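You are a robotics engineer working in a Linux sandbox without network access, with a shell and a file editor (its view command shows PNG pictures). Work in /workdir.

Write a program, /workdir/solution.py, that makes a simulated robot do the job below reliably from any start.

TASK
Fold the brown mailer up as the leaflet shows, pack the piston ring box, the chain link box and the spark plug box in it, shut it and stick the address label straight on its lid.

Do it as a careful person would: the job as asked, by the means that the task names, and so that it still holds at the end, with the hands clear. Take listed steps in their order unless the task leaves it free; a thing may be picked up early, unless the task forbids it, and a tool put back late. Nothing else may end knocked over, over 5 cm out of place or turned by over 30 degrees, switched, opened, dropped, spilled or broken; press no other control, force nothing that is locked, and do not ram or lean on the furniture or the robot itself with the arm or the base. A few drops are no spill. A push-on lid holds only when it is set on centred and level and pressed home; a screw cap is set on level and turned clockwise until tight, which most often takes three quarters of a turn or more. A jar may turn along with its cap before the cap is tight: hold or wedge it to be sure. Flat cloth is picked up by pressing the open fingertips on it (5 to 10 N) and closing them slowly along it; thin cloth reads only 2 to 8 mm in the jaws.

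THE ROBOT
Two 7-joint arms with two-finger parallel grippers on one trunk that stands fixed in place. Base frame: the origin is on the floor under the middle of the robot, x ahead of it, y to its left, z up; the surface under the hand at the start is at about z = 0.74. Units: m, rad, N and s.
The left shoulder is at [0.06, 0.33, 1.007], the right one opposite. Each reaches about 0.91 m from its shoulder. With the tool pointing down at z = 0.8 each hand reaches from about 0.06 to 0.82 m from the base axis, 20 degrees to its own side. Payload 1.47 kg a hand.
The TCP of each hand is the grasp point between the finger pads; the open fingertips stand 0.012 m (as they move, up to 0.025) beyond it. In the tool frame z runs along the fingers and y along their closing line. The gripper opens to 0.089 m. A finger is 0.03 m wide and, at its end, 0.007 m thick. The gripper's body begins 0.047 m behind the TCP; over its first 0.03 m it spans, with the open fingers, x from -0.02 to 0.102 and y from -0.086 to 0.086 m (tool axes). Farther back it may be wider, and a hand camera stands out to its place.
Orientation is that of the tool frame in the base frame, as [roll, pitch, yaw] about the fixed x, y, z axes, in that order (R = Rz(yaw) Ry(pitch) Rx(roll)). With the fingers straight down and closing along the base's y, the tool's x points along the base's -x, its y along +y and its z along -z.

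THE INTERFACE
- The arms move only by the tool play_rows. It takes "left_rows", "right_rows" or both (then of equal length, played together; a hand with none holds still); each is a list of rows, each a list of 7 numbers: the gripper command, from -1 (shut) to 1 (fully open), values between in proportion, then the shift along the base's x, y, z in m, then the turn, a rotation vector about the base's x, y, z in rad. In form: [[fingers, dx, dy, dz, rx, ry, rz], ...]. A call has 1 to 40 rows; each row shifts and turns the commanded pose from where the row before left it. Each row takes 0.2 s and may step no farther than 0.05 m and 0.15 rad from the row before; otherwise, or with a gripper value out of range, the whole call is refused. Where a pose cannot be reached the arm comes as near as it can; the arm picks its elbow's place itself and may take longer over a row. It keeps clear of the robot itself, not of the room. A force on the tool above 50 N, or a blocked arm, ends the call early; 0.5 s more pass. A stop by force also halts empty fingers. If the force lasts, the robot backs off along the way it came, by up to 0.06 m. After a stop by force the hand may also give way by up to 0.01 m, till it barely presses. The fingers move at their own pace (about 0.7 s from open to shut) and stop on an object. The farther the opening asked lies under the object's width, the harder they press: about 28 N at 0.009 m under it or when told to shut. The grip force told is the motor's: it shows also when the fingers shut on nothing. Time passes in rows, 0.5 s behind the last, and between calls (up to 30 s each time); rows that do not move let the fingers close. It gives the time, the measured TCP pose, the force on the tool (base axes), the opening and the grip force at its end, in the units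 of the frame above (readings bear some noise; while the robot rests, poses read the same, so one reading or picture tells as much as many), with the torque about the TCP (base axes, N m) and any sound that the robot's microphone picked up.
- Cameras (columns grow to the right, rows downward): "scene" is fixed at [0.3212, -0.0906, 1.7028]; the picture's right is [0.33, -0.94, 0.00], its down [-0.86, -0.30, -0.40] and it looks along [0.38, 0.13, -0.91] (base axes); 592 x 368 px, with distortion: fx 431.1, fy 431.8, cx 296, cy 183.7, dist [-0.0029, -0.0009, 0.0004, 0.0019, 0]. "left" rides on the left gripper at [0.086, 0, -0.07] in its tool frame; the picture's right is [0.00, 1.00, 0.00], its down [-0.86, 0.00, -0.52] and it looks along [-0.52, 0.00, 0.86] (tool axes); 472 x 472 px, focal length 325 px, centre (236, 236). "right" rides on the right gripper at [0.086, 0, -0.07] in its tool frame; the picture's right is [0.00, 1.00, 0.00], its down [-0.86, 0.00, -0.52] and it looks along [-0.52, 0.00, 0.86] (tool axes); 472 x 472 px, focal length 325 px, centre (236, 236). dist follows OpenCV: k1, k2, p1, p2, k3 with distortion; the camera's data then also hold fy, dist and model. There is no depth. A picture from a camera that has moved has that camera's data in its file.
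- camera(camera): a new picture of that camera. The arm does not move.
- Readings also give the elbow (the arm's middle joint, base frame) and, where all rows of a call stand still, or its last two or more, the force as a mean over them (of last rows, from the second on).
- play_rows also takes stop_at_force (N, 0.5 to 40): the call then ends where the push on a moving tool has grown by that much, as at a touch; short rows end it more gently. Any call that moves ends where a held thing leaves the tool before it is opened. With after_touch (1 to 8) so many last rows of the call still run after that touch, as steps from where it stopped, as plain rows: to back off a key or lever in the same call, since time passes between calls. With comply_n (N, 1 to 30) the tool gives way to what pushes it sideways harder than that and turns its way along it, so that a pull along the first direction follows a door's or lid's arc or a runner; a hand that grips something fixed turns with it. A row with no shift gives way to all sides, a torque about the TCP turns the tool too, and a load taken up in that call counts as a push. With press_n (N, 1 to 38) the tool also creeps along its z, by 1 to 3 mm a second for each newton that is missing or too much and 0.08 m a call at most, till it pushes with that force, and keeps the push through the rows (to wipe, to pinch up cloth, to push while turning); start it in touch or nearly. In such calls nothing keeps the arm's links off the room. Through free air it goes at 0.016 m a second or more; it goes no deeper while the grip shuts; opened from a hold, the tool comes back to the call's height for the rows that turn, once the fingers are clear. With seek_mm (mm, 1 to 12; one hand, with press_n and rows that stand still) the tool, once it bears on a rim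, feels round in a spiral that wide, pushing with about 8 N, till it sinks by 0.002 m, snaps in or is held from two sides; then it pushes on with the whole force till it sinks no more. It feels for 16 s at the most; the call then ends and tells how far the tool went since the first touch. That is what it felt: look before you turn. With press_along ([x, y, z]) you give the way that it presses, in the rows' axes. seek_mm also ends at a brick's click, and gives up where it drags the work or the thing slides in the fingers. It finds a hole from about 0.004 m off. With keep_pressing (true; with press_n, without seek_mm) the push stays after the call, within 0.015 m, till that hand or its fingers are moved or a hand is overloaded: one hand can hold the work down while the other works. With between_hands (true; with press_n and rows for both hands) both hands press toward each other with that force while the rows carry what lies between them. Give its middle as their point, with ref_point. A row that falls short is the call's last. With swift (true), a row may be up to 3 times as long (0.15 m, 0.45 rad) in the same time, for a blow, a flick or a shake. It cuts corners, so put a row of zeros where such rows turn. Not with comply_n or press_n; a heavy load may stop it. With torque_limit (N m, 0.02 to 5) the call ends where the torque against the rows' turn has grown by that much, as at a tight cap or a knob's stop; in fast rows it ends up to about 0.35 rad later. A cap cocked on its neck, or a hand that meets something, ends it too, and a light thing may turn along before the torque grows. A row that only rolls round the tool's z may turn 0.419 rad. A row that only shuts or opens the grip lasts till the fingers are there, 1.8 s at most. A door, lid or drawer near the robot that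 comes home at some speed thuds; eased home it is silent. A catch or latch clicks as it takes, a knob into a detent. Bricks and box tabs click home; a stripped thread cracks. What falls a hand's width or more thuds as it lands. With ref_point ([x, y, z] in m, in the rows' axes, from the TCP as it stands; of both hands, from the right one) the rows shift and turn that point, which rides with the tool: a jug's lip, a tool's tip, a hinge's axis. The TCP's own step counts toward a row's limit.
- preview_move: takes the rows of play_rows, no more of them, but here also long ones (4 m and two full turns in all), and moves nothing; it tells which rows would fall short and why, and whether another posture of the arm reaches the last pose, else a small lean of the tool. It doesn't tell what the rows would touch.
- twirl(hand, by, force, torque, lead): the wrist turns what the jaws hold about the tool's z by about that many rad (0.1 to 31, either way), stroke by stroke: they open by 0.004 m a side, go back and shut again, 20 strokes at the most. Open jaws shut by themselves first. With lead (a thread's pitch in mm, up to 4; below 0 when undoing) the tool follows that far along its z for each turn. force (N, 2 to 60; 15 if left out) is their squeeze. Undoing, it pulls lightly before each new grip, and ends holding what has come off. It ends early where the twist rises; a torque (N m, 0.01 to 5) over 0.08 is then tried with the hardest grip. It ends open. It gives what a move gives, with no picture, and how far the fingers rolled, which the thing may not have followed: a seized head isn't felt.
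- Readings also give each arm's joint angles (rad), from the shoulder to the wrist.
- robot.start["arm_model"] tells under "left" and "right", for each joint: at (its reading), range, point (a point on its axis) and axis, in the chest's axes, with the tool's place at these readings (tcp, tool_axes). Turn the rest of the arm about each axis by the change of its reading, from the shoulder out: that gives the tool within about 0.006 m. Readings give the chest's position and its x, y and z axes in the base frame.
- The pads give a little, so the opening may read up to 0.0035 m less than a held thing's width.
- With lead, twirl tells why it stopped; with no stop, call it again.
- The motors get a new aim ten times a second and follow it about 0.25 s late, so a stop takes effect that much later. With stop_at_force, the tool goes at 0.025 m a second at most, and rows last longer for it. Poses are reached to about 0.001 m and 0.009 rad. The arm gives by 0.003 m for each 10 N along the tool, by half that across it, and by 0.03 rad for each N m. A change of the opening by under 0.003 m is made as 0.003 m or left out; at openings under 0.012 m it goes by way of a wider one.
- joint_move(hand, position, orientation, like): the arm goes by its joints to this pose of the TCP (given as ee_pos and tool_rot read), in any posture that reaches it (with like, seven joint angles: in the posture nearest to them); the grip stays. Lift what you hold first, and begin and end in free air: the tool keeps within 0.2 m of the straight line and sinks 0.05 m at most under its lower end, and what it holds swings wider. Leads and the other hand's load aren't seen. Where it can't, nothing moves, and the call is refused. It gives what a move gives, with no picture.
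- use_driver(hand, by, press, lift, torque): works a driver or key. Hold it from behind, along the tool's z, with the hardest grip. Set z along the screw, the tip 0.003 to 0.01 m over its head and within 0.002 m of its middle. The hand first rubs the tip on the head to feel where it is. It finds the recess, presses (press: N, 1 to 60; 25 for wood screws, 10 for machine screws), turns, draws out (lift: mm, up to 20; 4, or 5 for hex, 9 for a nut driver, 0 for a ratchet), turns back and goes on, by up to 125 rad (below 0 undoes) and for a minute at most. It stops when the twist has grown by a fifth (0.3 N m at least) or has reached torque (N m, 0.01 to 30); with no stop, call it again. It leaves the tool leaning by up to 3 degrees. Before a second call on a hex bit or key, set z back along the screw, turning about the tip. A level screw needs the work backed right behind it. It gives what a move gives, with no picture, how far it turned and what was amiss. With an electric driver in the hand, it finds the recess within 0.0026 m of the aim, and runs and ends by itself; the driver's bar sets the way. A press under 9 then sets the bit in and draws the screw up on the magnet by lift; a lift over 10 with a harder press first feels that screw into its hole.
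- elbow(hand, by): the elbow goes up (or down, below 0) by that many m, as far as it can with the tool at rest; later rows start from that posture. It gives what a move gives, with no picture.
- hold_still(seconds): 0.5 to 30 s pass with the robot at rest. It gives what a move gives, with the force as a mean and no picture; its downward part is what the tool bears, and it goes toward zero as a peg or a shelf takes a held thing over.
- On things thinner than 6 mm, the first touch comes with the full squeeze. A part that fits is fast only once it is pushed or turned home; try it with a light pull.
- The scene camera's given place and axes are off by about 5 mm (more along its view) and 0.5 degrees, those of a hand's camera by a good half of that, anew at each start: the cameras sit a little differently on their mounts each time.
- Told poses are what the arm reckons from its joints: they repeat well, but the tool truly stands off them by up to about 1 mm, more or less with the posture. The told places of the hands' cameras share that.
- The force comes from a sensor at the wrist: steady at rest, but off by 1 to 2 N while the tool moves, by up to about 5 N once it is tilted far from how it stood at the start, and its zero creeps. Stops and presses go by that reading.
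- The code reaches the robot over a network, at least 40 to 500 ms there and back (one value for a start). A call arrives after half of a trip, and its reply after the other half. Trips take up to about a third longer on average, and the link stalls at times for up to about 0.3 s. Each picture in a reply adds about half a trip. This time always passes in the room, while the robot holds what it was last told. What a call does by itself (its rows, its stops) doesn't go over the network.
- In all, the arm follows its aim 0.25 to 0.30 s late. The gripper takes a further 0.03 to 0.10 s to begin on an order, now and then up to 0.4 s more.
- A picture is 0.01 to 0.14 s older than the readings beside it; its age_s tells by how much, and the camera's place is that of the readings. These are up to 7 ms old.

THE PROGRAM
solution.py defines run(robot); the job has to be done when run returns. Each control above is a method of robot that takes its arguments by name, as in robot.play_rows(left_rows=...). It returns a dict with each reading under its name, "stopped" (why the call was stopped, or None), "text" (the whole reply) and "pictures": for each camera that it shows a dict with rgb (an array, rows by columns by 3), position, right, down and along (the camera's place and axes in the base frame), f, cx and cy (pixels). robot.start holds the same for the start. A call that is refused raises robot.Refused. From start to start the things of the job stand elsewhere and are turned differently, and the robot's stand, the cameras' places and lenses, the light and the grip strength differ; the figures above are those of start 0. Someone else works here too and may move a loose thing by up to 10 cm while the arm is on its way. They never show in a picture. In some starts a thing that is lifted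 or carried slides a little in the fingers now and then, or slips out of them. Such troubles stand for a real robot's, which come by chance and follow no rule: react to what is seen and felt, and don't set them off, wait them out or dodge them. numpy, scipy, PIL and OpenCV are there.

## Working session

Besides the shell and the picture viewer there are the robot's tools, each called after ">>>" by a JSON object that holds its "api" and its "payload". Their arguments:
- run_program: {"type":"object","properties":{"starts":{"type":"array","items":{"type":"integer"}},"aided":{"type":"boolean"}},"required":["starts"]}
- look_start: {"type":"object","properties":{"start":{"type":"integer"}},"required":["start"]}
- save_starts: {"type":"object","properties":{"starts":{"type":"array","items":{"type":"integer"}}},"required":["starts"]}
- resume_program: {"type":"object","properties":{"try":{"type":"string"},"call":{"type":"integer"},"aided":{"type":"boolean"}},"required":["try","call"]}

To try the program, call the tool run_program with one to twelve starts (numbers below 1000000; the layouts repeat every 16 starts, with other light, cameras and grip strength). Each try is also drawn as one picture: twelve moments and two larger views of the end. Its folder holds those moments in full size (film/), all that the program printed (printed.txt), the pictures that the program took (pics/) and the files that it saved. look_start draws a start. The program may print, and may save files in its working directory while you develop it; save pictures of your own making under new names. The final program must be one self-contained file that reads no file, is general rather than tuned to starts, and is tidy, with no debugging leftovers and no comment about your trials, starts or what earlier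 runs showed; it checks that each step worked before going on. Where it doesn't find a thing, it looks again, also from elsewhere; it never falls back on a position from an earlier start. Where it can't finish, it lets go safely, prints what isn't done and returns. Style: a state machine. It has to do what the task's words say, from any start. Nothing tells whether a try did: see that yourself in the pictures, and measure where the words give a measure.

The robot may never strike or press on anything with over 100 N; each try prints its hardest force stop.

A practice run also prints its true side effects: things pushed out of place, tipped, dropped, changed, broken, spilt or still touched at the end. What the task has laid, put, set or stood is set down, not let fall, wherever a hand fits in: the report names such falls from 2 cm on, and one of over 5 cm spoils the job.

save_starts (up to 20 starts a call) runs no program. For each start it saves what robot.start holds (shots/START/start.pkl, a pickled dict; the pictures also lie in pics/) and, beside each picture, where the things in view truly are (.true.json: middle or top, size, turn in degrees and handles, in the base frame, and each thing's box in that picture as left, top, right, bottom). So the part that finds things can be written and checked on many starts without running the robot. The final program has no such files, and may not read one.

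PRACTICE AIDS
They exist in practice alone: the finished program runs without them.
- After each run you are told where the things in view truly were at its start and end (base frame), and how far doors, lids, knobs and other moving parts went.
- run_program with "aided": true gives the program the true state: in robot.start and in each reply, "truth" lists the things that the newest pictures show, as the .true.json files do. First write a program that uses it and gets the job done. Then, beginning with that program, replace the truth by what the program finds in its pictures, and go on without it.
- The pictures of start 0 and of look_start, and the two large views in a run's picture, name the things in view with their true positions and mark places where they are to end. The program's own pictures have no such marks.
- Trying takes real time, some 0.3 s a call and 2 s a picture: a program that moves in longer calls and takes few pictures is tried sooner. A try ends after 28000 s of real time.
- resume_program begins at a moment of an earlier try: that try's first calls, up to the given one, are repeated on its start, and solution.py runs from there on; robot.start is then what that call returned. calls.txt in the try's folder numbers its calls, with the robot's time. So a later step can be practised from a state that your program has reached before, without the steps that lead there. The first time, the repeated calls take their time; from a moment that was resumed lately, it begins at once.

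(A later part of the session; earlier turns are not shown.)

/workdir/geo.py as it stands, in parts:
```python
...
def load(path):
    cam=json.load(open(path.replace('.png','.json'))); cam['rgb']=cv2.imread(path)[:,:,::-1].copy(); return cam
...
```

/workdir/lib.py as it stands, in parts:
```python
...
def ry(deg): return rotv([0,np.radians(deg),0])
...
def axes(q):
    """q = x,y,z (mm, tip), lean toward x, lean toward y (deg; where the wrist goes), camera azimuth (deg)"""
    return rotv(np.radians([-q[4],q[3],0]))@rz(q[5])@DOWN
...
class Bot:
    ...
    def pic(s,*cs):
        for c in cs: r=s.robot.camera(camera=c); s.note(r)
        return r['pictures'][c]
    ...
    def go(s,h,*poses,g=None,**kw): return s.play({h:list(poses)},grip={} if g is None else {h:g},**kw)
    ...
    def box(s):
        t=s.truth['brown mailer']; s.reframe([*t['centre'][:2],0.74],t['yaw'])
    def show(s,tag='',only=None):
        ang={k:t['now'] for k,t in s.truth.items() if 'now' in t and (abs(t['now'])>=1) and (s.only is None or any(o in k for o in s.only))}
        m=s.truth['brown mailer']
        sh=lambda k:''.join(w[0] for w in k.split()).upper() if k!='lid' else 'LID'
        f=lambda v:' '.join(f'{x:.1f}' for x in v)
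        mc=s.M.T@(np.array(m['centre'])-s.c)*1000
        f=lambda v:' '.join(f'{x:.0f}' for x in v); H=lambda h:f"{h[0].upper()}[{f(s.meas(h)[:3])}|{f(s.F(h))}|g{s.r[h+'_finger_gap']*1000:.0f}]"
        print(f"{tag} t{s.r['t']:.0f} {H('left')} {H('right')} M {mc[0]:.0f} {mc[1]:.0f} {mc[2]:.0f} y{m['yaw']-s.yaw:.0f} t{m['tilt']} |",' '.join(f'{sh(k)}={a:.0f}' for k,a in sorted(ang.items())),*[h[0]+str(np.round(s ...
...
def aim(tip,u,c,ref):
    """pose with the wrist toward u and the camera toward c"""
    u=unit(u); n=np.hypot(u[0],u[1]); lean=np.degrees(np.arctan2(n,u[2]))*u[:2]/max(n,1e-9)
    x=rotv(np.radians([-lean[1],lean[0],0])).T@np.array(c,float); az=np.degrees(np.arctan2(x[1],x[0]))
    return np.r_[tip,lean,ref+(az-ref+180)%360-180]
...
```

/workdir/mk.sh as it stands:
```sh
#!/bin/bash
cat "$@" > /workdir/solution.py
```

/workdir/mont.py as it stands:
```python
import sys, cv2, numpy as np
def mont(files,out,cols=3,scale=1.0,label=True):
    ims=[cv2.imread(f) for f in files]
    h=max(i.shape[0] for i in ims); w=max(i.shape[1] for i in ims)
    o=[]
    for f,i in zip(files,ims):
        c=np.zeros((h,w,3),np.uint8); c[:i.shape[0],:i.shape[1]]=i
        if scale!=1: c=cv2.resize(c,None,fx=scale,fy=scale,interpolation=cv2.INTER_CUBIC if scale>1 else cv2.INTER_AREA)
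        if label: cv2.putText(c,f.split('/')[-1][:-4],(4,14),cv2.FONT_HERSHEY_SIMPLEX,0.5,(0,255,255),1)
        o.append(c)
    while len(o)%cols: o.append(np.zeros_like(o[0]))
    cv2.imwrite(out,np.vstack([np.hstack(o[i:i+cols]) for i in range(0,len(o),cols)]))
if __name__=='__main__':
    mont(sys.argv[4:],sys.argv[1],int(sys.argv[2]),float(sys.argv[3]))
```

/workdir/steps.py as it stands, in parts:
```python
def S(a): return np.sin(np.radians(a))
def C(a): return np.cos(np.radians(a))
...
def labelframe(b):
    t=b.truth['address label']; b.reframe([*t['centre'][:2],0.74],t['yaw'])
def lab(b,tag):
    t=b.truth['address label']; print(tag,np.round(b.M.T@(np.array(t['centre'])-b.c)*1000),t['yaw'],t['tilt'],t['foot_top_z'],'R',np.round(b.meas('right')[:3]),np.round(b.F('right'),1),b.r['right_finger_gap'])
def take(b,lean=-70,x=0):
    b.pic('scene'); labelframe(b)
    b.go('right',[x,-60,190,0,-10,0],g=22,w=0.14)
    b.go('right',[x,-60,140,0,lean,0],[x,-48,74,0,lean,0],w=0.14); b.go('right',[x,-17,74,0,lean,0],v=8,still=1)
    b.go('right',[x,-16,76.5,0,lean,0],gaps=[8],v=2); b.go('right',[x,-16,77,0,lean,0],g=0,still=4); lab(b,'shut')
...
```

>>> {"api": "run_program", "payload": {"starts": [13], "aided": true}}

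```text
start 13: the program ran to its end; ended at 70 s after 45 calls; force stops 0; side effects: parcel label is still touched; picture: runs/081_start13/film.png
truly, at the start (base frame, m): brown mailer middle [0.459, -0.053, 0.741], turned -94.0 degrees; piston ring box middle [0.447, 0.264, 0.748], turned -10.0 degrees; brown mailer inside top [0.463, -0.053, 0.743], turned -94.0 degrees; chain link box middle [0.726, 0.177, 0.748], turned 61.0 degrees; spark plug box middle [0.581, 0.235, 0.75], turned -64.0 degrees; address label middle [0.638, -0.281, 0.815], turned -114.0 degrees; brown mailer right outer wall middle [0.45, -0.175, 0.741], turned to -0.0 degrees (shut 90.0, open 0.0); brown mailer right wall top middle [0.447, -0.21, 0.741], turned to 0.0 degrees (shut 90.0, open 0.0); brown mailer right front ear middle [0.367, -0.158, 0.741], turned to -0.0 degrees (shut 90.0, open 0.0); brown mailer right inner wall middle [0.445, -0.244, 0.741], turned to 0.0 degrees (shut 90.0, open 0.0); brown mailer right back ear middle [0.535, -0.17, 0.741], turned to 0.0 degrees (shut 90.0, open 0.0); brown mailer front wall middle [0.374, -0.047, 0.741], turned to 0.0 degrees (shut 90.0, open 0.0); brown mailer left inner wall middle [0.473, 0.138, 0.741], turned to 0.0 degrees (shut 90.0, open 0.0); new cylinder barrel middle [0.44, 0.428, 0.778], turned -90.0 degrees; brown mailer back wall middle [0.544, -0.059, 0.741], turned to -0.0 degrees (shut 90.0, open 0.0); brown mailer left wall top middle [0.47, 0.104, 0.741], turned to 0.0 degrees (shut 90.0, open 0.0)
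truly, at the end (base frame, m): brown mailer middle [0.459, -0.053, 0.741], turned -94.0 degrees; piston ring box middle [0.447, 0.264, 0.748], turned -10.0 degrees; brown mailer inside top [0.463, -0.053, 0.743], turned -94.0 degrees; chain link box middle [0.726, 0.177, 0.748], turned 61.0 degrees; spark plug box middle [0.581, 0.235, 0.75], turned -64.0 degrees; address label middle [0.641, -0.282, 0.853], turned -115.0 degrees; label feeder middle [0.682, -0.301, 0.777], turned -114.0 degrees; brown mailer lid middle [0.628, -0.066, 0.741], turned to -0.0 degrees (shut 90.0, open 0.0); brown mailer tuck flap middle [0.708, -0.071, 0.741], turned to -0.0 degrees (shut 90.0, open 0.0); brown mailer left lid wing middle [0.636, 0.037, 0.741], turned to 0.0 degrees (shut 90.0, open 0.0); brown mailer right lid wing middle [0.62, -0.168, 0.741], turned to 0.0 degrees (shut 90.0, open 0.0); brown mailer back wall middle [0.544, -0.059, 0.741], turned to -0.0 degrees (shut 90.0, open 0.0); brown mailer right back ear middle [0.535, -0.17, 0.741], turned to 0.0 degrees (shut 90.0, open 0.0); brown mailer right inner wall middle [0.445, -0.244, 0.741], turned to 0.0 degrees (shut 90.0, open 0.0); brown mailer left back ear middle [0.551, 0.052, 0.741], turned to 0.0 degrees (shut 90.0, open 0.0); brown mailer right wall top middle [0.447, -0.21, 0.741], turned to 0.0 degrees (shut 90.0, open 0.0)
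truly, parts that move: brown mailer right outer wall turns from 90 (shut) to 0 (open) degrees: -0 at the start, -0 to -0 on the way, -0 at the end; brown mailer right wall top turns from 90 (shut) to 0 (open) degrees: 0 at the start, 0 to 0 on the way, 0 at the end; brown mailer right front ear turns from 90 (shut) to 0 (open) degrees: -0 at the start, -0 to -0 on the way, -0 at the end; brown mailer right inner wall turns from 90 (shut) to 0 (open) degrees: 0 at the start, 0 to 0 on the way, 0 at the end; brown mailer right back ear turns from 90 (shut) to 0 (open) degrees: 0 at the start, 0 to 0 on the way, 0 at the end; brown mailer front wall turns from 90 (shut) to 0 (open) degrees: 0 at the start, 0 to 0 on the way, 0 at the end; brown mailer left inner wall turns from 90 (shut) to 0 (open) degrees: 0 at the start, 0 to 0 on the way, 0 at the end; brown mailer back wall turns from 90 (shut) to 0 (open) degrees: -0 at the start, -0 to -0 on the way, -0 at the end
6 [-0.  1. 83.] -114.0 6 [0.815, 0.831] R [ 33. -17.  82.] [-0.2  0.8 -0.1] 0.0003
12 [-2.  1. 86.] -114.0 12 [0.815, 0.837] R [ 32. -17.  88.] [-0.4  0.6 -0.1] 0.0003
18 [-2.  1. 89.] -114.0 19 [0.815, 0.843] R [ 30. -17.  93.] [-0.   0.1 -0.4] 0.0003
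24 [-2.  2. 92.] -116.0 15 [0.815, 0.848] R [ 30. -17.  98.] [0.  0.7 0.1] 0.0003
30 [-1.  3. 95.] -116.0 19 [0.815, 0.855] R [ 29. -17. 103.] [0.1 0.7 0. ] 0.0003
36 [-2.  4. 98.] -116.0 23 [0.815, 0.86] R [ 28. -16. 108.] [ 0.1  0.6 -0.1] 0.0003
42 [ -2.   5. 100.] -117.0 27 [0.815, 0.865] R [ 26. -16. 113.] [ 0.3  0.6 -0.1] 0.0003
45 [ -2.   5. 103.] -116.0 31 [0.815, 0.87] R [ 26. -15. 117.] [ 0.2  0.6 -0.3] 0.0003
45 [ -2.   5. 105.] -117.0 35 [0.815, 0.875] R [ 24. -16. 122.] [ 0.3  0.3 -0.1] 0.0003
45 [ -1.   4. 108.] -116.0 40 [0.815, 0.881] R [ 23. -15. 128.] [ 0.3  0.7 -0.2] 0.0003
45 [ -1.   4. 110.] -115.0 43 [0.815, 0.886] R [ 23. -15. 133.] [ 0.4  0.4 -0.1] 0.0003
45 [ -0.   3. 113.] -115.0 46 [0.815, 0.89] R [ 21. -15. 137.] [ 0.6  0.4 -0.5] 0.0003
```

```bash
cd /workdir; d=$(ls -dt runs/*/ | head -1); python3 mont.py tmp/m.png 6 0.7 $(ls $d/pics/*left.png | tail -6) $(ls $d/pics/*right.png | tail -6)
```

```text
(no output)
```

View /workdir/tmp/m.png

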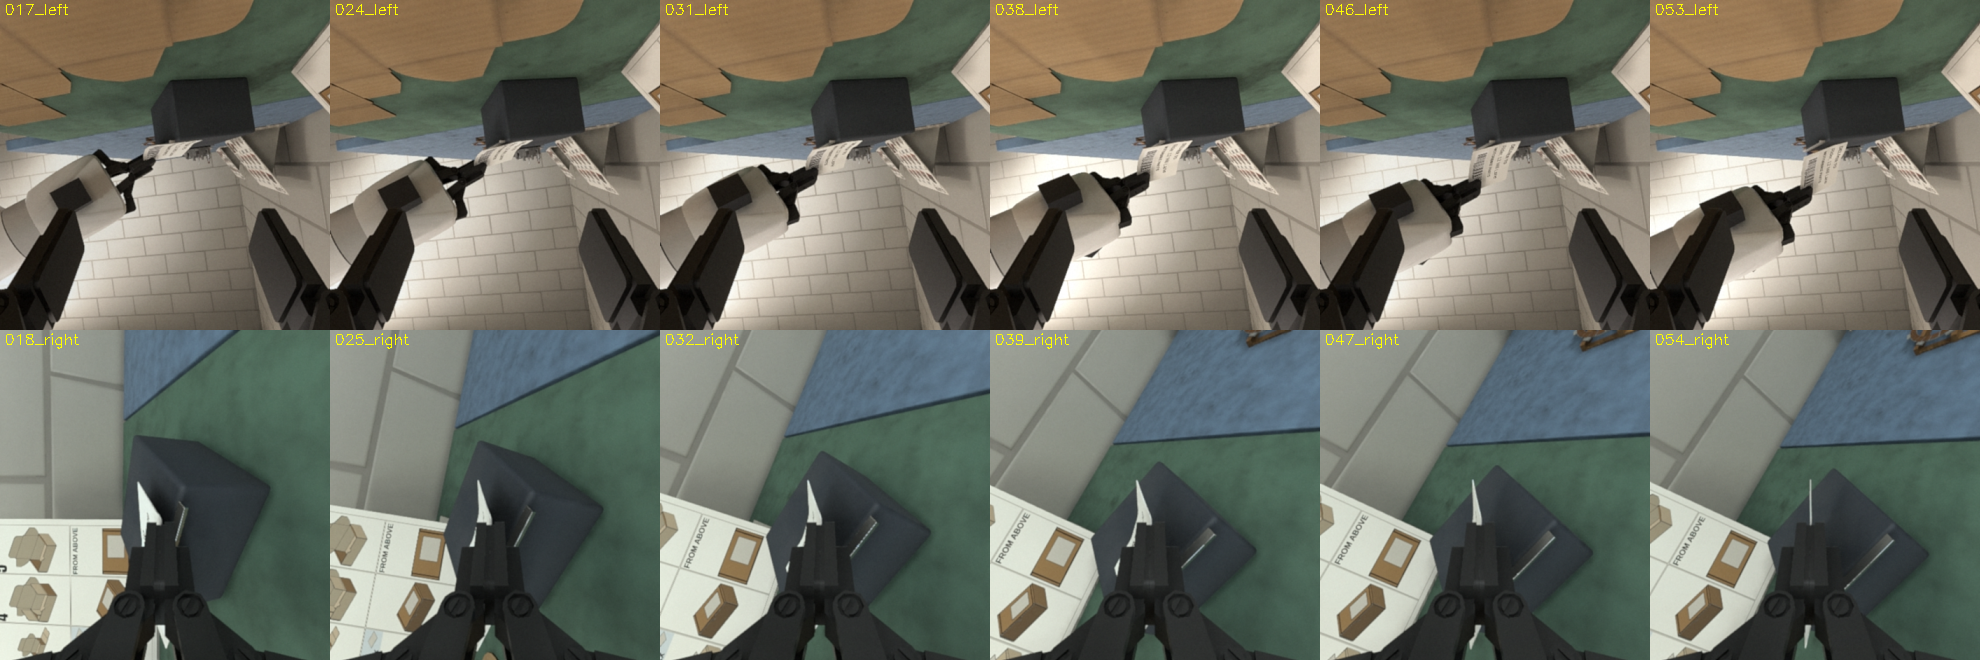

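```bash
cd /workdir
python3 - <<'E'
s=open('steps.py').read(); s=s[:s.index('def take')]
s+='''def take(b,lean=-66,x=33):
    b.pic('scene'); labelframe(b)
    b.go('right',[x,-60,190,0,-10,0],g=22,w=0.14); b.go('right',[x,-60,140,0,lean,0],[x,-48,74,0,lean,0],w=0.14); b.go('right',[x,-17,74,0,lean,0],v=8,still=1)
    q0=np.array([x,-11+5.5*S(lean),75.5+5.5*C(lean),0,lean,0]); A=axes(q0)
    b.go('right',q0,gaps=[8],v=2); b.go('right',q0,g=0,still=4)
    def at(dx,dz,roll): R=ry(-roll)@A; return aim(q0[:3]+[dx,0,dz],-R[:,2],R[:,0],0)
    b.go('right',at(0,2.5,3),at(-1,10,12),at(-4,25,30),v=2,w=0.05); lab(b,'peel'); b.go('right',at(-8,50,30),at(-8,80,20),v=6); b.go('right',at(-8,90,0),v=10); b.pic('right'); lab(b,'up')
def stick(b,lean=-55):
    b.pic('scene'); b.box(); top=64.5; x=20+33
    at=lambda a,dz=0:[x,35-51.5*C(a),top+51.5*S(a)+dz,0,lean,0]
    b.go('right',at(90+lean,50),w=0.14); b.go('left',[-40,-10,190,-20,0,180],g=0,w=0.14); b.pic('left','right'); lab(b,'over')
    b.go('right',at(90+lean,3),v=10); b.go('right',at(90+lean),at(25),at(15),at(7),v=4,still=1); b.pic('left','right'); lab(b,'down')
    b.go('left',[0,15,100,-30,0,180],[0,15,top+6,-30,0,180],v=15); b.go('left',[0,15,top-2,-30,0,180],v=3,still=3); b.show('press'); lab(b,'press')
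    b.go('right',at(7,3),g=10,still=3); b.go('right',np.array(at(7,3))+[0,-30,0,0,0,0],v=4); b.pic('left','right'); lab(b,'free'); b.go('right',[150,-70,150,0,-30,0])
    b.go('left',[0,15,100,-30,0,180],[-10,0,170,0,0,180]); b.pic('left','scene'); lab(b,'left')
'''
open('steps.py','w').write(s)
E
cat > e.py <<'E'
def run(robot):
    b=Bot(robot); b.box(); b.only=('lid',); take(b); stick(b)
E
./mk.sh lib.py steps.py e.py
```

```text
(no output)
```

>>> {"api": "resume_program", "payload": {"try": "072_start13", "call": 378, "aided": true}}

```text
start 13: the program ran to its end; ended at 896 s after 29 calls; force stops 0; side effects: none; picture: runs/082_start13/film.png
truly, at the start (base frame, m): brown mailer middle [0.459, -0.053, 0.741], turned -94.0 degrees; piston ring box middle [0.447, 0.264, 0.748], turned -10.0 degrees; brown mailer inside top [0.463, -0.053, 0.743], turned -94.0 degrees; chain link box middle [0.726, 0.177, 0.748], turned 61.0 degrees; spark plug box middle [0.581, 0.235, 0.75], turned -64.0 degrees; address label middle [0.638, -0.281, 0.815], turned -114.0 degrees; brown mailer right outer wall middle [0.45, -0.175, 0.741], turned to -0.0 degrees (shut 90.0, open 0.0); brown mailer right wall top middle [0.447, -0.21, 0.741], turned to 0.0 degrees (shut 90.0, open 0.0); brown mailer right front ear middle [0.367, -0.158, 0.741], turned to -0.0 degrees (shut 90.0, open 0.0); brown mailer right inner wall middle [0.445, -0.244, 0.741], turned to 0.0 degrees (shut 90.0, open 0.0); brown mailer right back ear middle [0.535, -0.17, 0.741], turned to 0.0 degrees (shut 90.0, open 0.0); brown mailer front wall middle [0.374, -0.047, 0.741], turned to 0.0 degrees (shut 90.0, open 0.0); brown mailer left inner wall middle [0.473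, 0.138, 0.741], turned to 0.0 degrees (shut 90.0, open 0.0); new cylinder barrel middle [0.44, 0.428, 0.778], turned -90.0 degrees; brown mailer back wall middle [0.544, -0.059, 0.741], turned to -0.0 degrees (shut 90.0, open 0.0); brown mailer left wall top middle [0.47, 0.104, 0.741], turned to 0.0 degrees (shut 90.0, open 0.0)
truly, at the end (base frame, m): brown mailer middle [0.433, -0.053, 0.741], turned -90.0 degrees; address label middle [0.433, -0.073, 0.804], turned -88.0 degrees; brown mailer lid middle [0.434, -0.053, 0.802], turned to 91.5 degrees (shut 90.0, open 0.0); brown mailer right wall top middle [0.434, -0.141, 0.805], turned to 83.5 degrees (shut 90.0, open 0.0); brown mailer left wall top middle [0.433, 0.034, 0.805], turned to 80.0 degrees (shut 90.0, open 0.0); brown mailer left lid wing middle [0.434, 0.025, 0.779], turned to 91.8 degrees (shut 90.0, open 0.0); brown mailer tuck flap middle [0.382, -0.054, 0.772], turned to 88.1 degrees (shut 90.0, open 0.0); brown mailer back wall middle [0.487, -0.053, 0.773], turned to 91.0 degrees (shut 90.0, open 0.0); brown mailer front wall middle [0.379, -0.054, 0.773], turned to 89.3 degrees (shut 90.0, open 0.0); brown mailer right outer wall middle [0.434, -0.144, 0.773], turned to 89.6 degrees (shut 90.0, open 0.0); brown mailer right lid wing middle [0.435, -0.132, 0.779], turned to 91.0 degrees (shut 90.0, open 0.0); brown mailer right inner wall middle [0.434, -0.137, 0.774], turned to 95.8 degrees (shut 90.0, open 0.0); brown mailer left inner wall middle [0.433, 0.03, 0.775], turned to 99.2 degrees (shut 90.0, open 0.0); brown mailer left outer wall middle [0.433, 0.038, 0.773], turned to 89.6 degrees (shut 90.0, open 0.0); label feeder middle [0.681, -0.3, 0.777], turned -115.0 degrees
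truly, parts that move: brown mailer right outer wall turns from 90 (shut) to 0 (open) degrees: -0 at the start, -0 to 89.6 on the way, 89.6 at the end; brown mailer right wall top turns from 90 (shut) to 0 (open) degrees: 0 at the start, 0 to 83.6 on the way, 83.5 at the end; brown mailer right front ear turns from 90 (shut) to 0 (open) degrees: -0 at the start, -0 to 89.5 on the way, 89.5 at the end; brown mailer right inner wall turns from 90 (shut) to 0 (open) degrees: 0 at the start, 0 to 95.8 on the way, 95.8 at the end; brown mailer right back ear turns from 90 (shut) to 0 (open) degrees: 0 at the start, 0 to 0 on the way, 0 at the end; brown mailer front wall turns from 90 (shut) to 0 (open) degrees: 0 at the start, 0 to 89.3 on the way, 89.3 at the end; brown mailer left inner wall turns from 90 (shut) to 0 (open) degrees: 0 at the start, 0 to 99.2 on the way, 99.2 at the end; brown mailer back wall turns from 90 (shut) to 0 (open) degrees: -0 at the start, -0 to 91.1 on the way, 91 at the end
peel [-2.  4. 95.] -116.0 19 [0.815, 0.855] R [ 29. -16. 103.] [0.5 0.2 0.5] 0.0003
up [ -9.  -4. 156.] -109.0 33 [0.873, 0.918] R [ 25. -16. 167.] [1.3 0.3 0.5] 0.0003
over [ 20.   4. 130.] -84.0 42 [0.844, 0.896] R [ 54.  -7. 144.] [ 0.7 -0.5  0.9] 0.0003
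down [19.  1. 73.] -88.0 5 [0.805, 0.821] R [ 53. -16.  70.] [ 0.5 -0.7  1. ] 0.0003
press t887 L[0 16 72|-4 -6 16|g0] R[53 -15 70|2 1 0|g0] M 0 1 1 y-1 t0 | LLW=92 LID=92 RLW=91
press [20.  1. 72.] -88.0 4 [0.804, 0.82] R [ 53. -15.  70.] [1.7 1.3 0.4] 0.0003
free [20.  1. 66.] -89.0 4 [0.804, 0.808] R [ 53. -46.  74.] [ 0.1 -0.3  1. ] 0.01
left [20.  1. 64.] -88.0 3 [0.802, 0.806] R [150. -70. 149.] [ 0.7 -0.3  0.7] 0.01
```

```bash
cd /workdir; d=$(ls -dt runs/*/ | head -1); python3 mont.py tmp/m.png 4 0.9 $(ls $d/pics/*left.png | tail -4) $(ls $d/pics/*right.png | tail -4)
```

```text
(no output)
```

View /workdir/tmp/m.png

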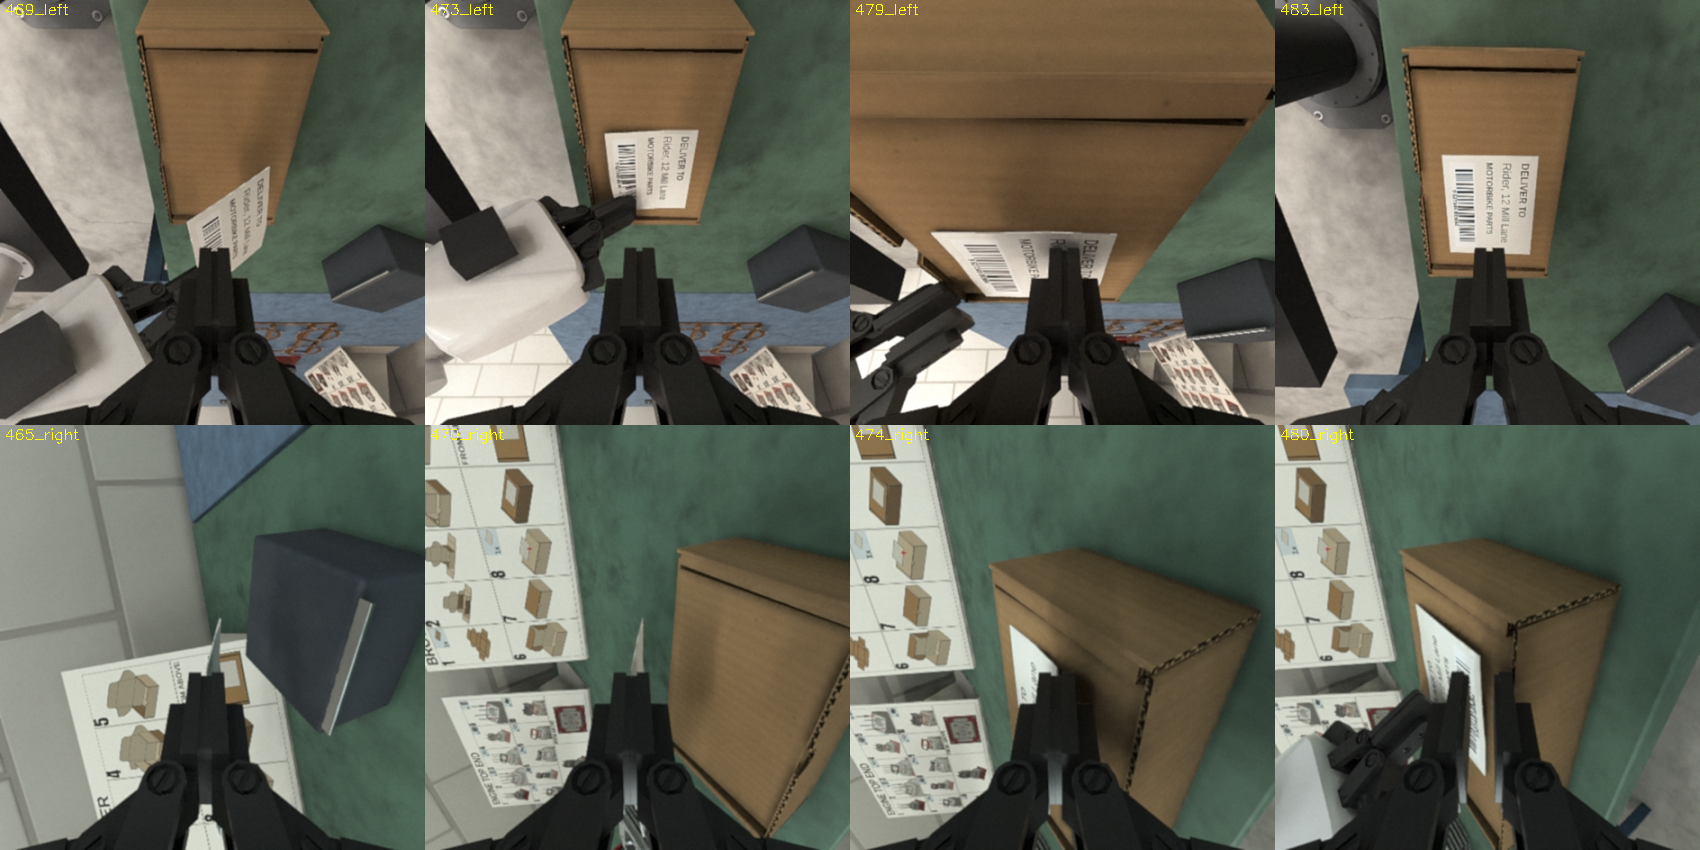

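```bash
cd /workdir
cat kin.py geo.py; python3 - <<'E'
import json,glob,numpy as np,collections
S=collections.defaultdict(list)
for n in range(16):
    T={}
    for f in glob.glob(f'shots/{n}/pics/*.true.json'):
        for t in json.load(open(f))['things']: T[t['name']]=t
    for k,t in T.items():
        if not k.startswith('brown mailer ') and 'centre' in t: S[k].append((n,t))
for k,L in S.items():
    c=np.array([t['centre'] for n,t in L]); print(k,len(L),L[0][1].get('size'),L[0][1].get('foot_top_z'),c.min(0),c.max(0))
E
```

```text
import numpy as np, pickle
from scipy.spatial.transform import Rotation as Rot
MODEL=pickle.load(open('/workdir/shots/13/start.pkl','rb'))['arm_model']; CH=np.array([0,0,1.007])
def fk(h,j,m=MODEL):
    m=m[h]; R=np.eye(3); t=np.zeros(3); P=[];A=[]
    for p,a,d in zip(np.array(m['point']),np.array(m['axis']),np.array(j)-m['at']):
        P.append(R@p+t); A.append(R@a); r=Rot.from_rotvec(a/np.linalg.norm(a)*d).as_matrix(); t=t+R@(p-r@p); R=R@r
    return R@m['tcp']+t+CH,R@np.array(m['tool_axes']).T,np.array(P)+CH,np.array(A)
def jac(h,j,m=MODEL):
    p,R,P,A=fk(h,j,m); return np.vstack([np.cross(A,p-P).T,A.T])
from scipy.optimize import least_squares
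def ik(h,p,R,j0,sw=None):
    rg=np.array(MODEL[h]['range']); sh=np.array(MODEL[h]['point'][0])+CH
    def res(j):
        q,Q,P,A=fk(h,j); r=np.r_[(q-p)*5,Rot.from_matrix(Q@R.T).as_rotvec()]
        return np.r_[r,0.5*(swivel(P)-sw)] if sw is not None else r
    o=least_squares(res,np.clip(j0,rg[:,0]-2,rg[:,1]+2),method='trf',max_nfev=40); return o.x,np.linalg.norm(o.fun)
def swivel(P):
    u=P[5]-P[0]; u/=np.linalg.norm(u); e=P[3]-P[0]; up=np.array([0,0,1.]); up-=up@u*u; up/=np.linalg.norm(up); return np.arctan2(e@np.cross(up,u),e@up)
def scan(h,q,c=(0.46,-0.05),sws=(-60,-40,-20,0,20,40,60)):
    from lib import axes,rz
    M=rz(-90); R=M@axes(q); p=np.r_[c,0.74]+M@np.array(q[:3])/1000-R[:,2]*0.0245; sg=1 if h=='left' else -1
    a=-sg*np.arctan2(p[1]-0.33*sg,p[0]-0.06); j0=np.array([a,0.3,0,1.8,0,1.0,a+sg*np.radians(q[5]-90)]); j0,_=ik(h,p,R,j0,0.); out=[]
    for s in sws:
        j,e=ik(h,p,R,j0,np.radians(s)); out.append(f'{s}:'+('  x  ' if e>0.01 else f'{j[6]:.2f}'+('' if abs(j[4])<2.5 and j[3]<3.1 and j[5]>-1.6 else '!')))
    print(h,q,' '.join(out),'| J',np.round(j0,2))
import numpy as np, cv2, json, pickle
def project(cam,P):
    d=np.asarray(P,float)-np.array(cam['position'])
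    z=d@np.array(cam['along']); x=(d@np.array(cam['right']))/z; y=(d@np.array(cam['down']))/z
    if cam.get('dist') is not None:
        k1,k2,p1,p2,k3=cam['dist']; r2=x*x+y*y; s=1+r2*(k1+r2*(k2+r2*k3))
        x,y=x*s+2*p1*x*y+p2*(r2+2*x*x), y*s+p1*(r2+2*y*y)+2*p2*x*y
    return np.stack([cam['f']*x+cam['cx'],cam.get('fy',cam['f'])*y+cam['cy']],-1),z
def load(path):
    cam=json.load(open(path.replace('.png','.json'))); cam['rgb']=cv2.imread(path)[:,:,::-1].copy(); return cam
def ortho(cam,o,u,v,nu,nv,step):
    a,b=np.meshgrid(np.arange(nu)*step,np.arange(nv)*step)
    P=np.array(o)+a[...,None]*np.array(u)+b[...,None]*np.array(v)
    uv,z=project(cam,P); uv[z<=0]=-1
    uv=(uv-0.5).astype(np.float32)
    return cv2.remap(cam['rgb'],uv[...,0],uv[...,1],cv2.INTER_CUBIC)
brown mailer 16 [0.181, 0.108, 0.003] [0.74, 0.743] [ 0.335 -0.142  0.741] [0.614 0.109 0.741]
piston ring box 16 [0.056, 0.056, 0.016] [0.74, 0.756] [ 0.441 -0.004  0.748] [0.814 0.396 0.748]
chain link box 16 [0.05, 0.032, 0.016] [0.74, 0.756] [0.487 0.131 0.748] [0.774 0.371 0.748]
spark plug box 16 [0.078, 0.02, 0.02] [0.74, 0.76] [0.347 0.105 0.75 ] [0.79  0.394 0.75 ]
address label 16 [0.09, 0.07, 0.0] [0.815, 0.816] [ 0.534 -0.377  0.815] [ 0.746 -0.201  0.815]
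new cylinder barrel 11 [0.11, 0.092, 0.076] [0.74, 0.816] [0.34  0.378 0.778] [0.54  0.578 0.778]
new cylinder head 4 [0.11, 0.092, 0.052] [0.74, 0.792] [0.567 0.478 0.766] [0.667 0.578 0.766]
new camshaft 2 [0.08, 0.032, 0.032] [0.752, 0.784] [0.43  0.626 0.768] [0.53  0.676 0.768]
label feeder 5 [0.12, 0.118, 0.075] [0.74, 0.815] [ 0.582 -0.381  0.777] [ 0.759 -0.228  0.777]
dowel block 1 [0.29, 0.084, 0.019] [0.74, 0.759] [0.43  0.757 0.749] [0.43  0.757 0.749]
```

```bash
cd /workdir; python3 - <<'E'
import cv2,numpy as np,pickle
out=[]
for n in range(16):
    r=pickle.load(open(f'shots/{n}/start.pkl','rb')); p=r['pictures']['scene']
    if n==0: print({k:(v if k!='rgb' else v.shape) for k,v in p.items()}); print(r.keys())
    X,Y=np.meshgrid(np.arange(1.05,0.15,-0.003),np.arange(0.75,-0.6,-0.003),indexing='ij')
    P=np.stack([X,Y,X*0+0.74],-1)-p['position']; z=P@p['along']; u=P@p['right']/z*p['f']+p['cx']; v=P@p['down']/z*p['f']+p['cy']
    I=cv2.remap(np.ascontiguousarray(p['rgb'][...,::-1]),u.astype('f4'),v.astype('f4'),cv2.INTER_LINEAR)
    for y in(-0.3,0,0.3): cv2.line(I,(int((0.75-y)/0.003),0),(int((0.75-y)/0.003),8),(0,255,255),1)
    for x in(0.3,0.45,0.6,0.75): cv2.line(I,(0,int((1.05-x)/0.003)),(8,int((1.05-x)/0.003)),(0,255,255),1)
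    cv2.putText(I,str(n),(5,20),0,0.6,(0,255,255),2); out.append(I)
cv2.imwrite('tmp/m.png',np.vstack([np.hstack(out[i:i+4]) for i in range(0,16,4)]))
E
```

```text
{'position': array([ 0.3212, -0.0906,  1.7028]), 'right': array([ 0.3332, -0.9429,  0.    ]), 'down': array([-0.8625, -0.3048, -0.4039]), 'along': array([ 0.3809,  0.1346, -0.9148]), 'f': 431.1, 'cx': 296.0, 'cy': 183.7, 'fy': 431.8, 'dist': array([-0.0029, -0.0009,  0.0004,  0.0019,  0.    ]), 'model': 'radial', 'age_s': 0.104, 'rgb': (368, 592, 3)}
dict_keys(['stopped', 'text', 't', 'left_ee_pos', 'left_tool_rot', 'left_ft_force', 'left_torque', 'left_finger_gap', 'left_finger_force', 'left_joint angles', 'left_elbow', 'right_ee_pos', 'right_tool_rot', 'right_ft_force', 'right_torque', 'right_finger_gap', 'right_finger_force', 'right_joint angles', 'right_elbow', 'chest position', 'chest axes', 'pictures', 'arm_model'])
```

View /workdir/tmp/m.png

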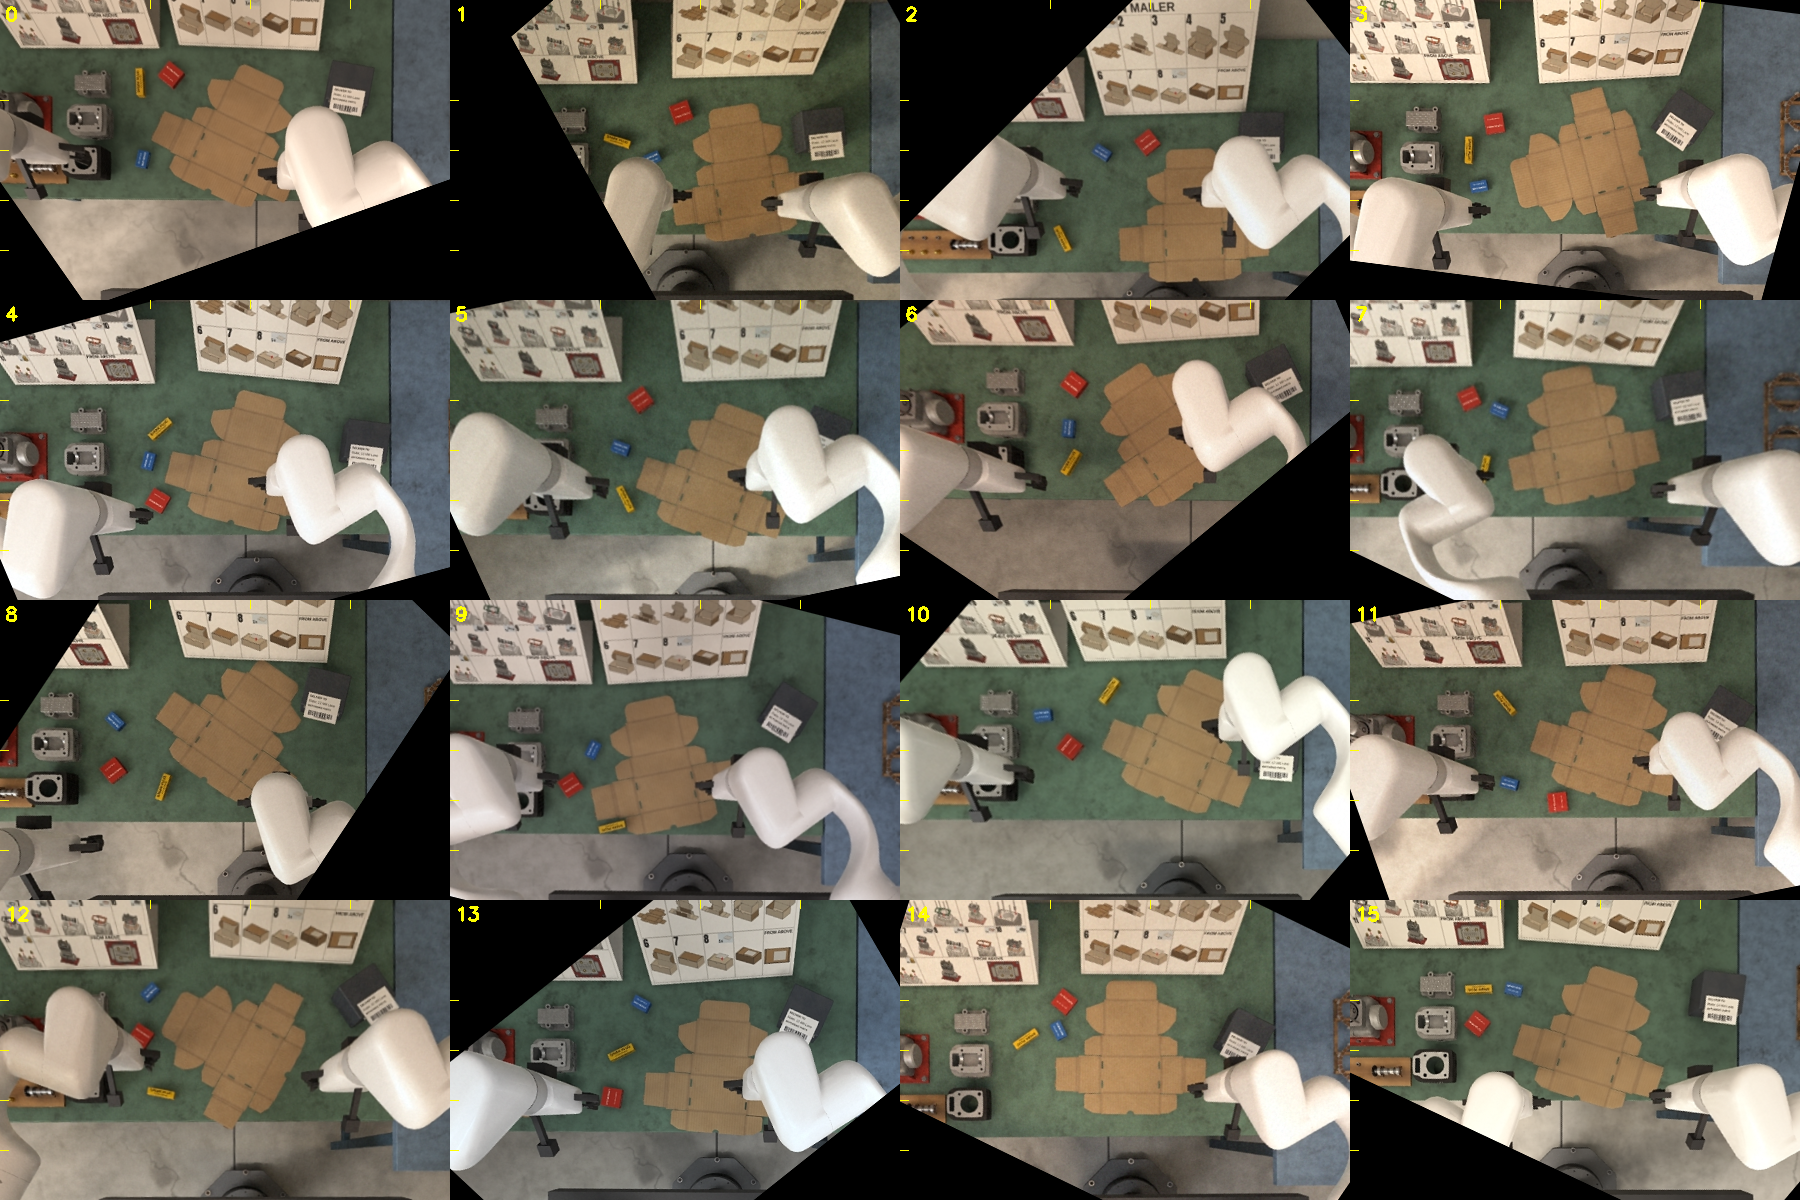

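```bash
cd /workdir; for r in 043 045 046 055 056 057 058 060 066; do echo "== $r"; d=$(ls -d runs/$r*); sed -n '/^def run(/,$p' $d/solution.py; done; grep -l -i 'drag' runs/*/solution.py | head
```

```text
== 043
def run(robot):
    b=Bot(robot); b.box()
    back1b(b); back2(b)
== 045
def run(robot):
    b=Bot(robot); b.box()
    b.go('right',[230,100,150,10,10,0],v=30)
    b.unhold('left',30); b.box()
    b.go('right',[260,60,170,0,0,0],[260,60,170,0,0,180],v=30,w=0.14)
    b.hold('left',-20,-3,-15,0,-90,22); b.show('hold')
    ears(b,1); b.go('right',[200,0,120,10,0,200]); b.pic('right','scene')
== 046
def run(robot):
    b=Bot(robot); b.box()
    b.unhold('left',10); b.hold('left',-20,-3,-15,0,-90,28)
    side(b,1); b.go('right',[185,0,120,10,0,262],w=0.14); b.pic('right','scene')
== 055
def run(robot):
    b=Bot(robot); b.lax=True; b.box(); b.resume=False
    b.go('right',[83,15,34,0,-28,270],g=22,v=3,still=3); b.sync('right'); b.box(); b.show('open')
    b.hold('left',-130,0,0,0,0,0) if 0 else 0
    b.go('left',[-150,96,60,-45,0,0],[-190,0,130,-20,0,-45],[-40,-3,130,-15,0,-90],v=30); b.box(); b.hold('left',-20,-3,-15,0,-90,25)
    b.go('right',[87,12,22,0,-28,270],g=0,v=3,still=4); b.show('shut'); F0=b.F('right')
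    b.go('right',[87,12,22,0,-28,270],g=12.5,v=3,still=2); b.show('12')
    b.go('right',[93,12,22,0,-28,270],v=3,still=2); b.show('bias')
    for z in(19,16,13,10,7,4,2):
        b.go('right',[93,12,z,0,-28,270],v=4,still=2); b.show(z)
        if b.F('right')[2]>30: break
== 056
def run(robot):
    b=Bot(robot); b.box()
    b.unhold('left',100); b.go('left',[-190,40,130,-20,0,-20],v=30,w=0.14); b.show('free')
    ears(b,-1); side(b,-1); roll(b,-1); b.pic('scene')
== 057
def run(robot):
    b=Bot(robot); b.box()
    b.go('right',[89,12,30,0,-28,270],g=22,v=5); b.go('right',[89,0,90,0,-10,270],v=20); b.show('off')
    b.unhold('left',100); b.go('left',[-190,40,130,-20,0,-20],v=30,w=0.14); b.box(); b.show('free')
    b.go('right',[120,0,130,0,0,270],[120,0,130,0,0,0],[35,-3,90,8,0,0],g=0,w=0.14); b.hold('right',35,-3,8,0,0,28); b.show('hold')
    ears(b,-1); side(b,-1); roll(b,-1); b.pic('scene')
== 058
def run(robot):
    b=Bot(robot); b.box()
    b.go('right',[35,-3,40,8,0,0],still=1); b.sync('right'); b.hold('right',35,-3,8,0,0,28); b.show('hold')
    ears(b,-1); side(b,-1); roll(b,-1); b.pic('scene')
== 060
def run(robot):
    b=Bot(robot); b.box()
    b.go('left',[-88,10,40,0,-28,-90],g=22,v=5); b.go('left',[-88,0,110,0,-10,-90],v=20,still=1); b.sync('left')
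    b.go('right',[37,-4,20,8,0,0],v=5); b.go('right',[37,-4,120,8,0,0],[260,-60,160,0,0,0],v=30,still=1); b.sync('right'); b.go('left',[-230,-10,110,0,0,-90]); b.pic('scene'); b.box(); b.show('free')
    pack(b,'piston ring box',56,16,(-24,20),0,90)
    pack(b,'chain link box',32,16,(36,22),0,180)
    pack(b,'spark plug box',78,20,(0,-25),90,180)
    b.go('left',[0,-10,150,0,0,-90],g=89,w=0.14,still=1); b.pic('left'); b.show('end')
== 066
def run(robot):
    b=Bot(robot); b.only=('lid','tuck'); b.joints=('left','right'); b.pic('scene'); b.box(); b.show('0')
    b.go('left',[-250,-20,220,0,0,-90]); b.posture('left',[-250,20,250,0,0,180]); b.posture('right',[260,-20,220,0,0,0])
    pinch(b,1); holdlid(b,-1,True); unpinch(b,1); b.pic('scene'); wing(b,1); b.pic('scene'); freelid(b,-1); b.pic('scene')
    holdlid(b,1,False); wing(b,-1); pinch(b,-1); b.pic('scene'); b.joints=('right',)
    tuck1(b); tuck2(b)
runs/010_start13/solution.py
runs/011_start15/solution.py
```

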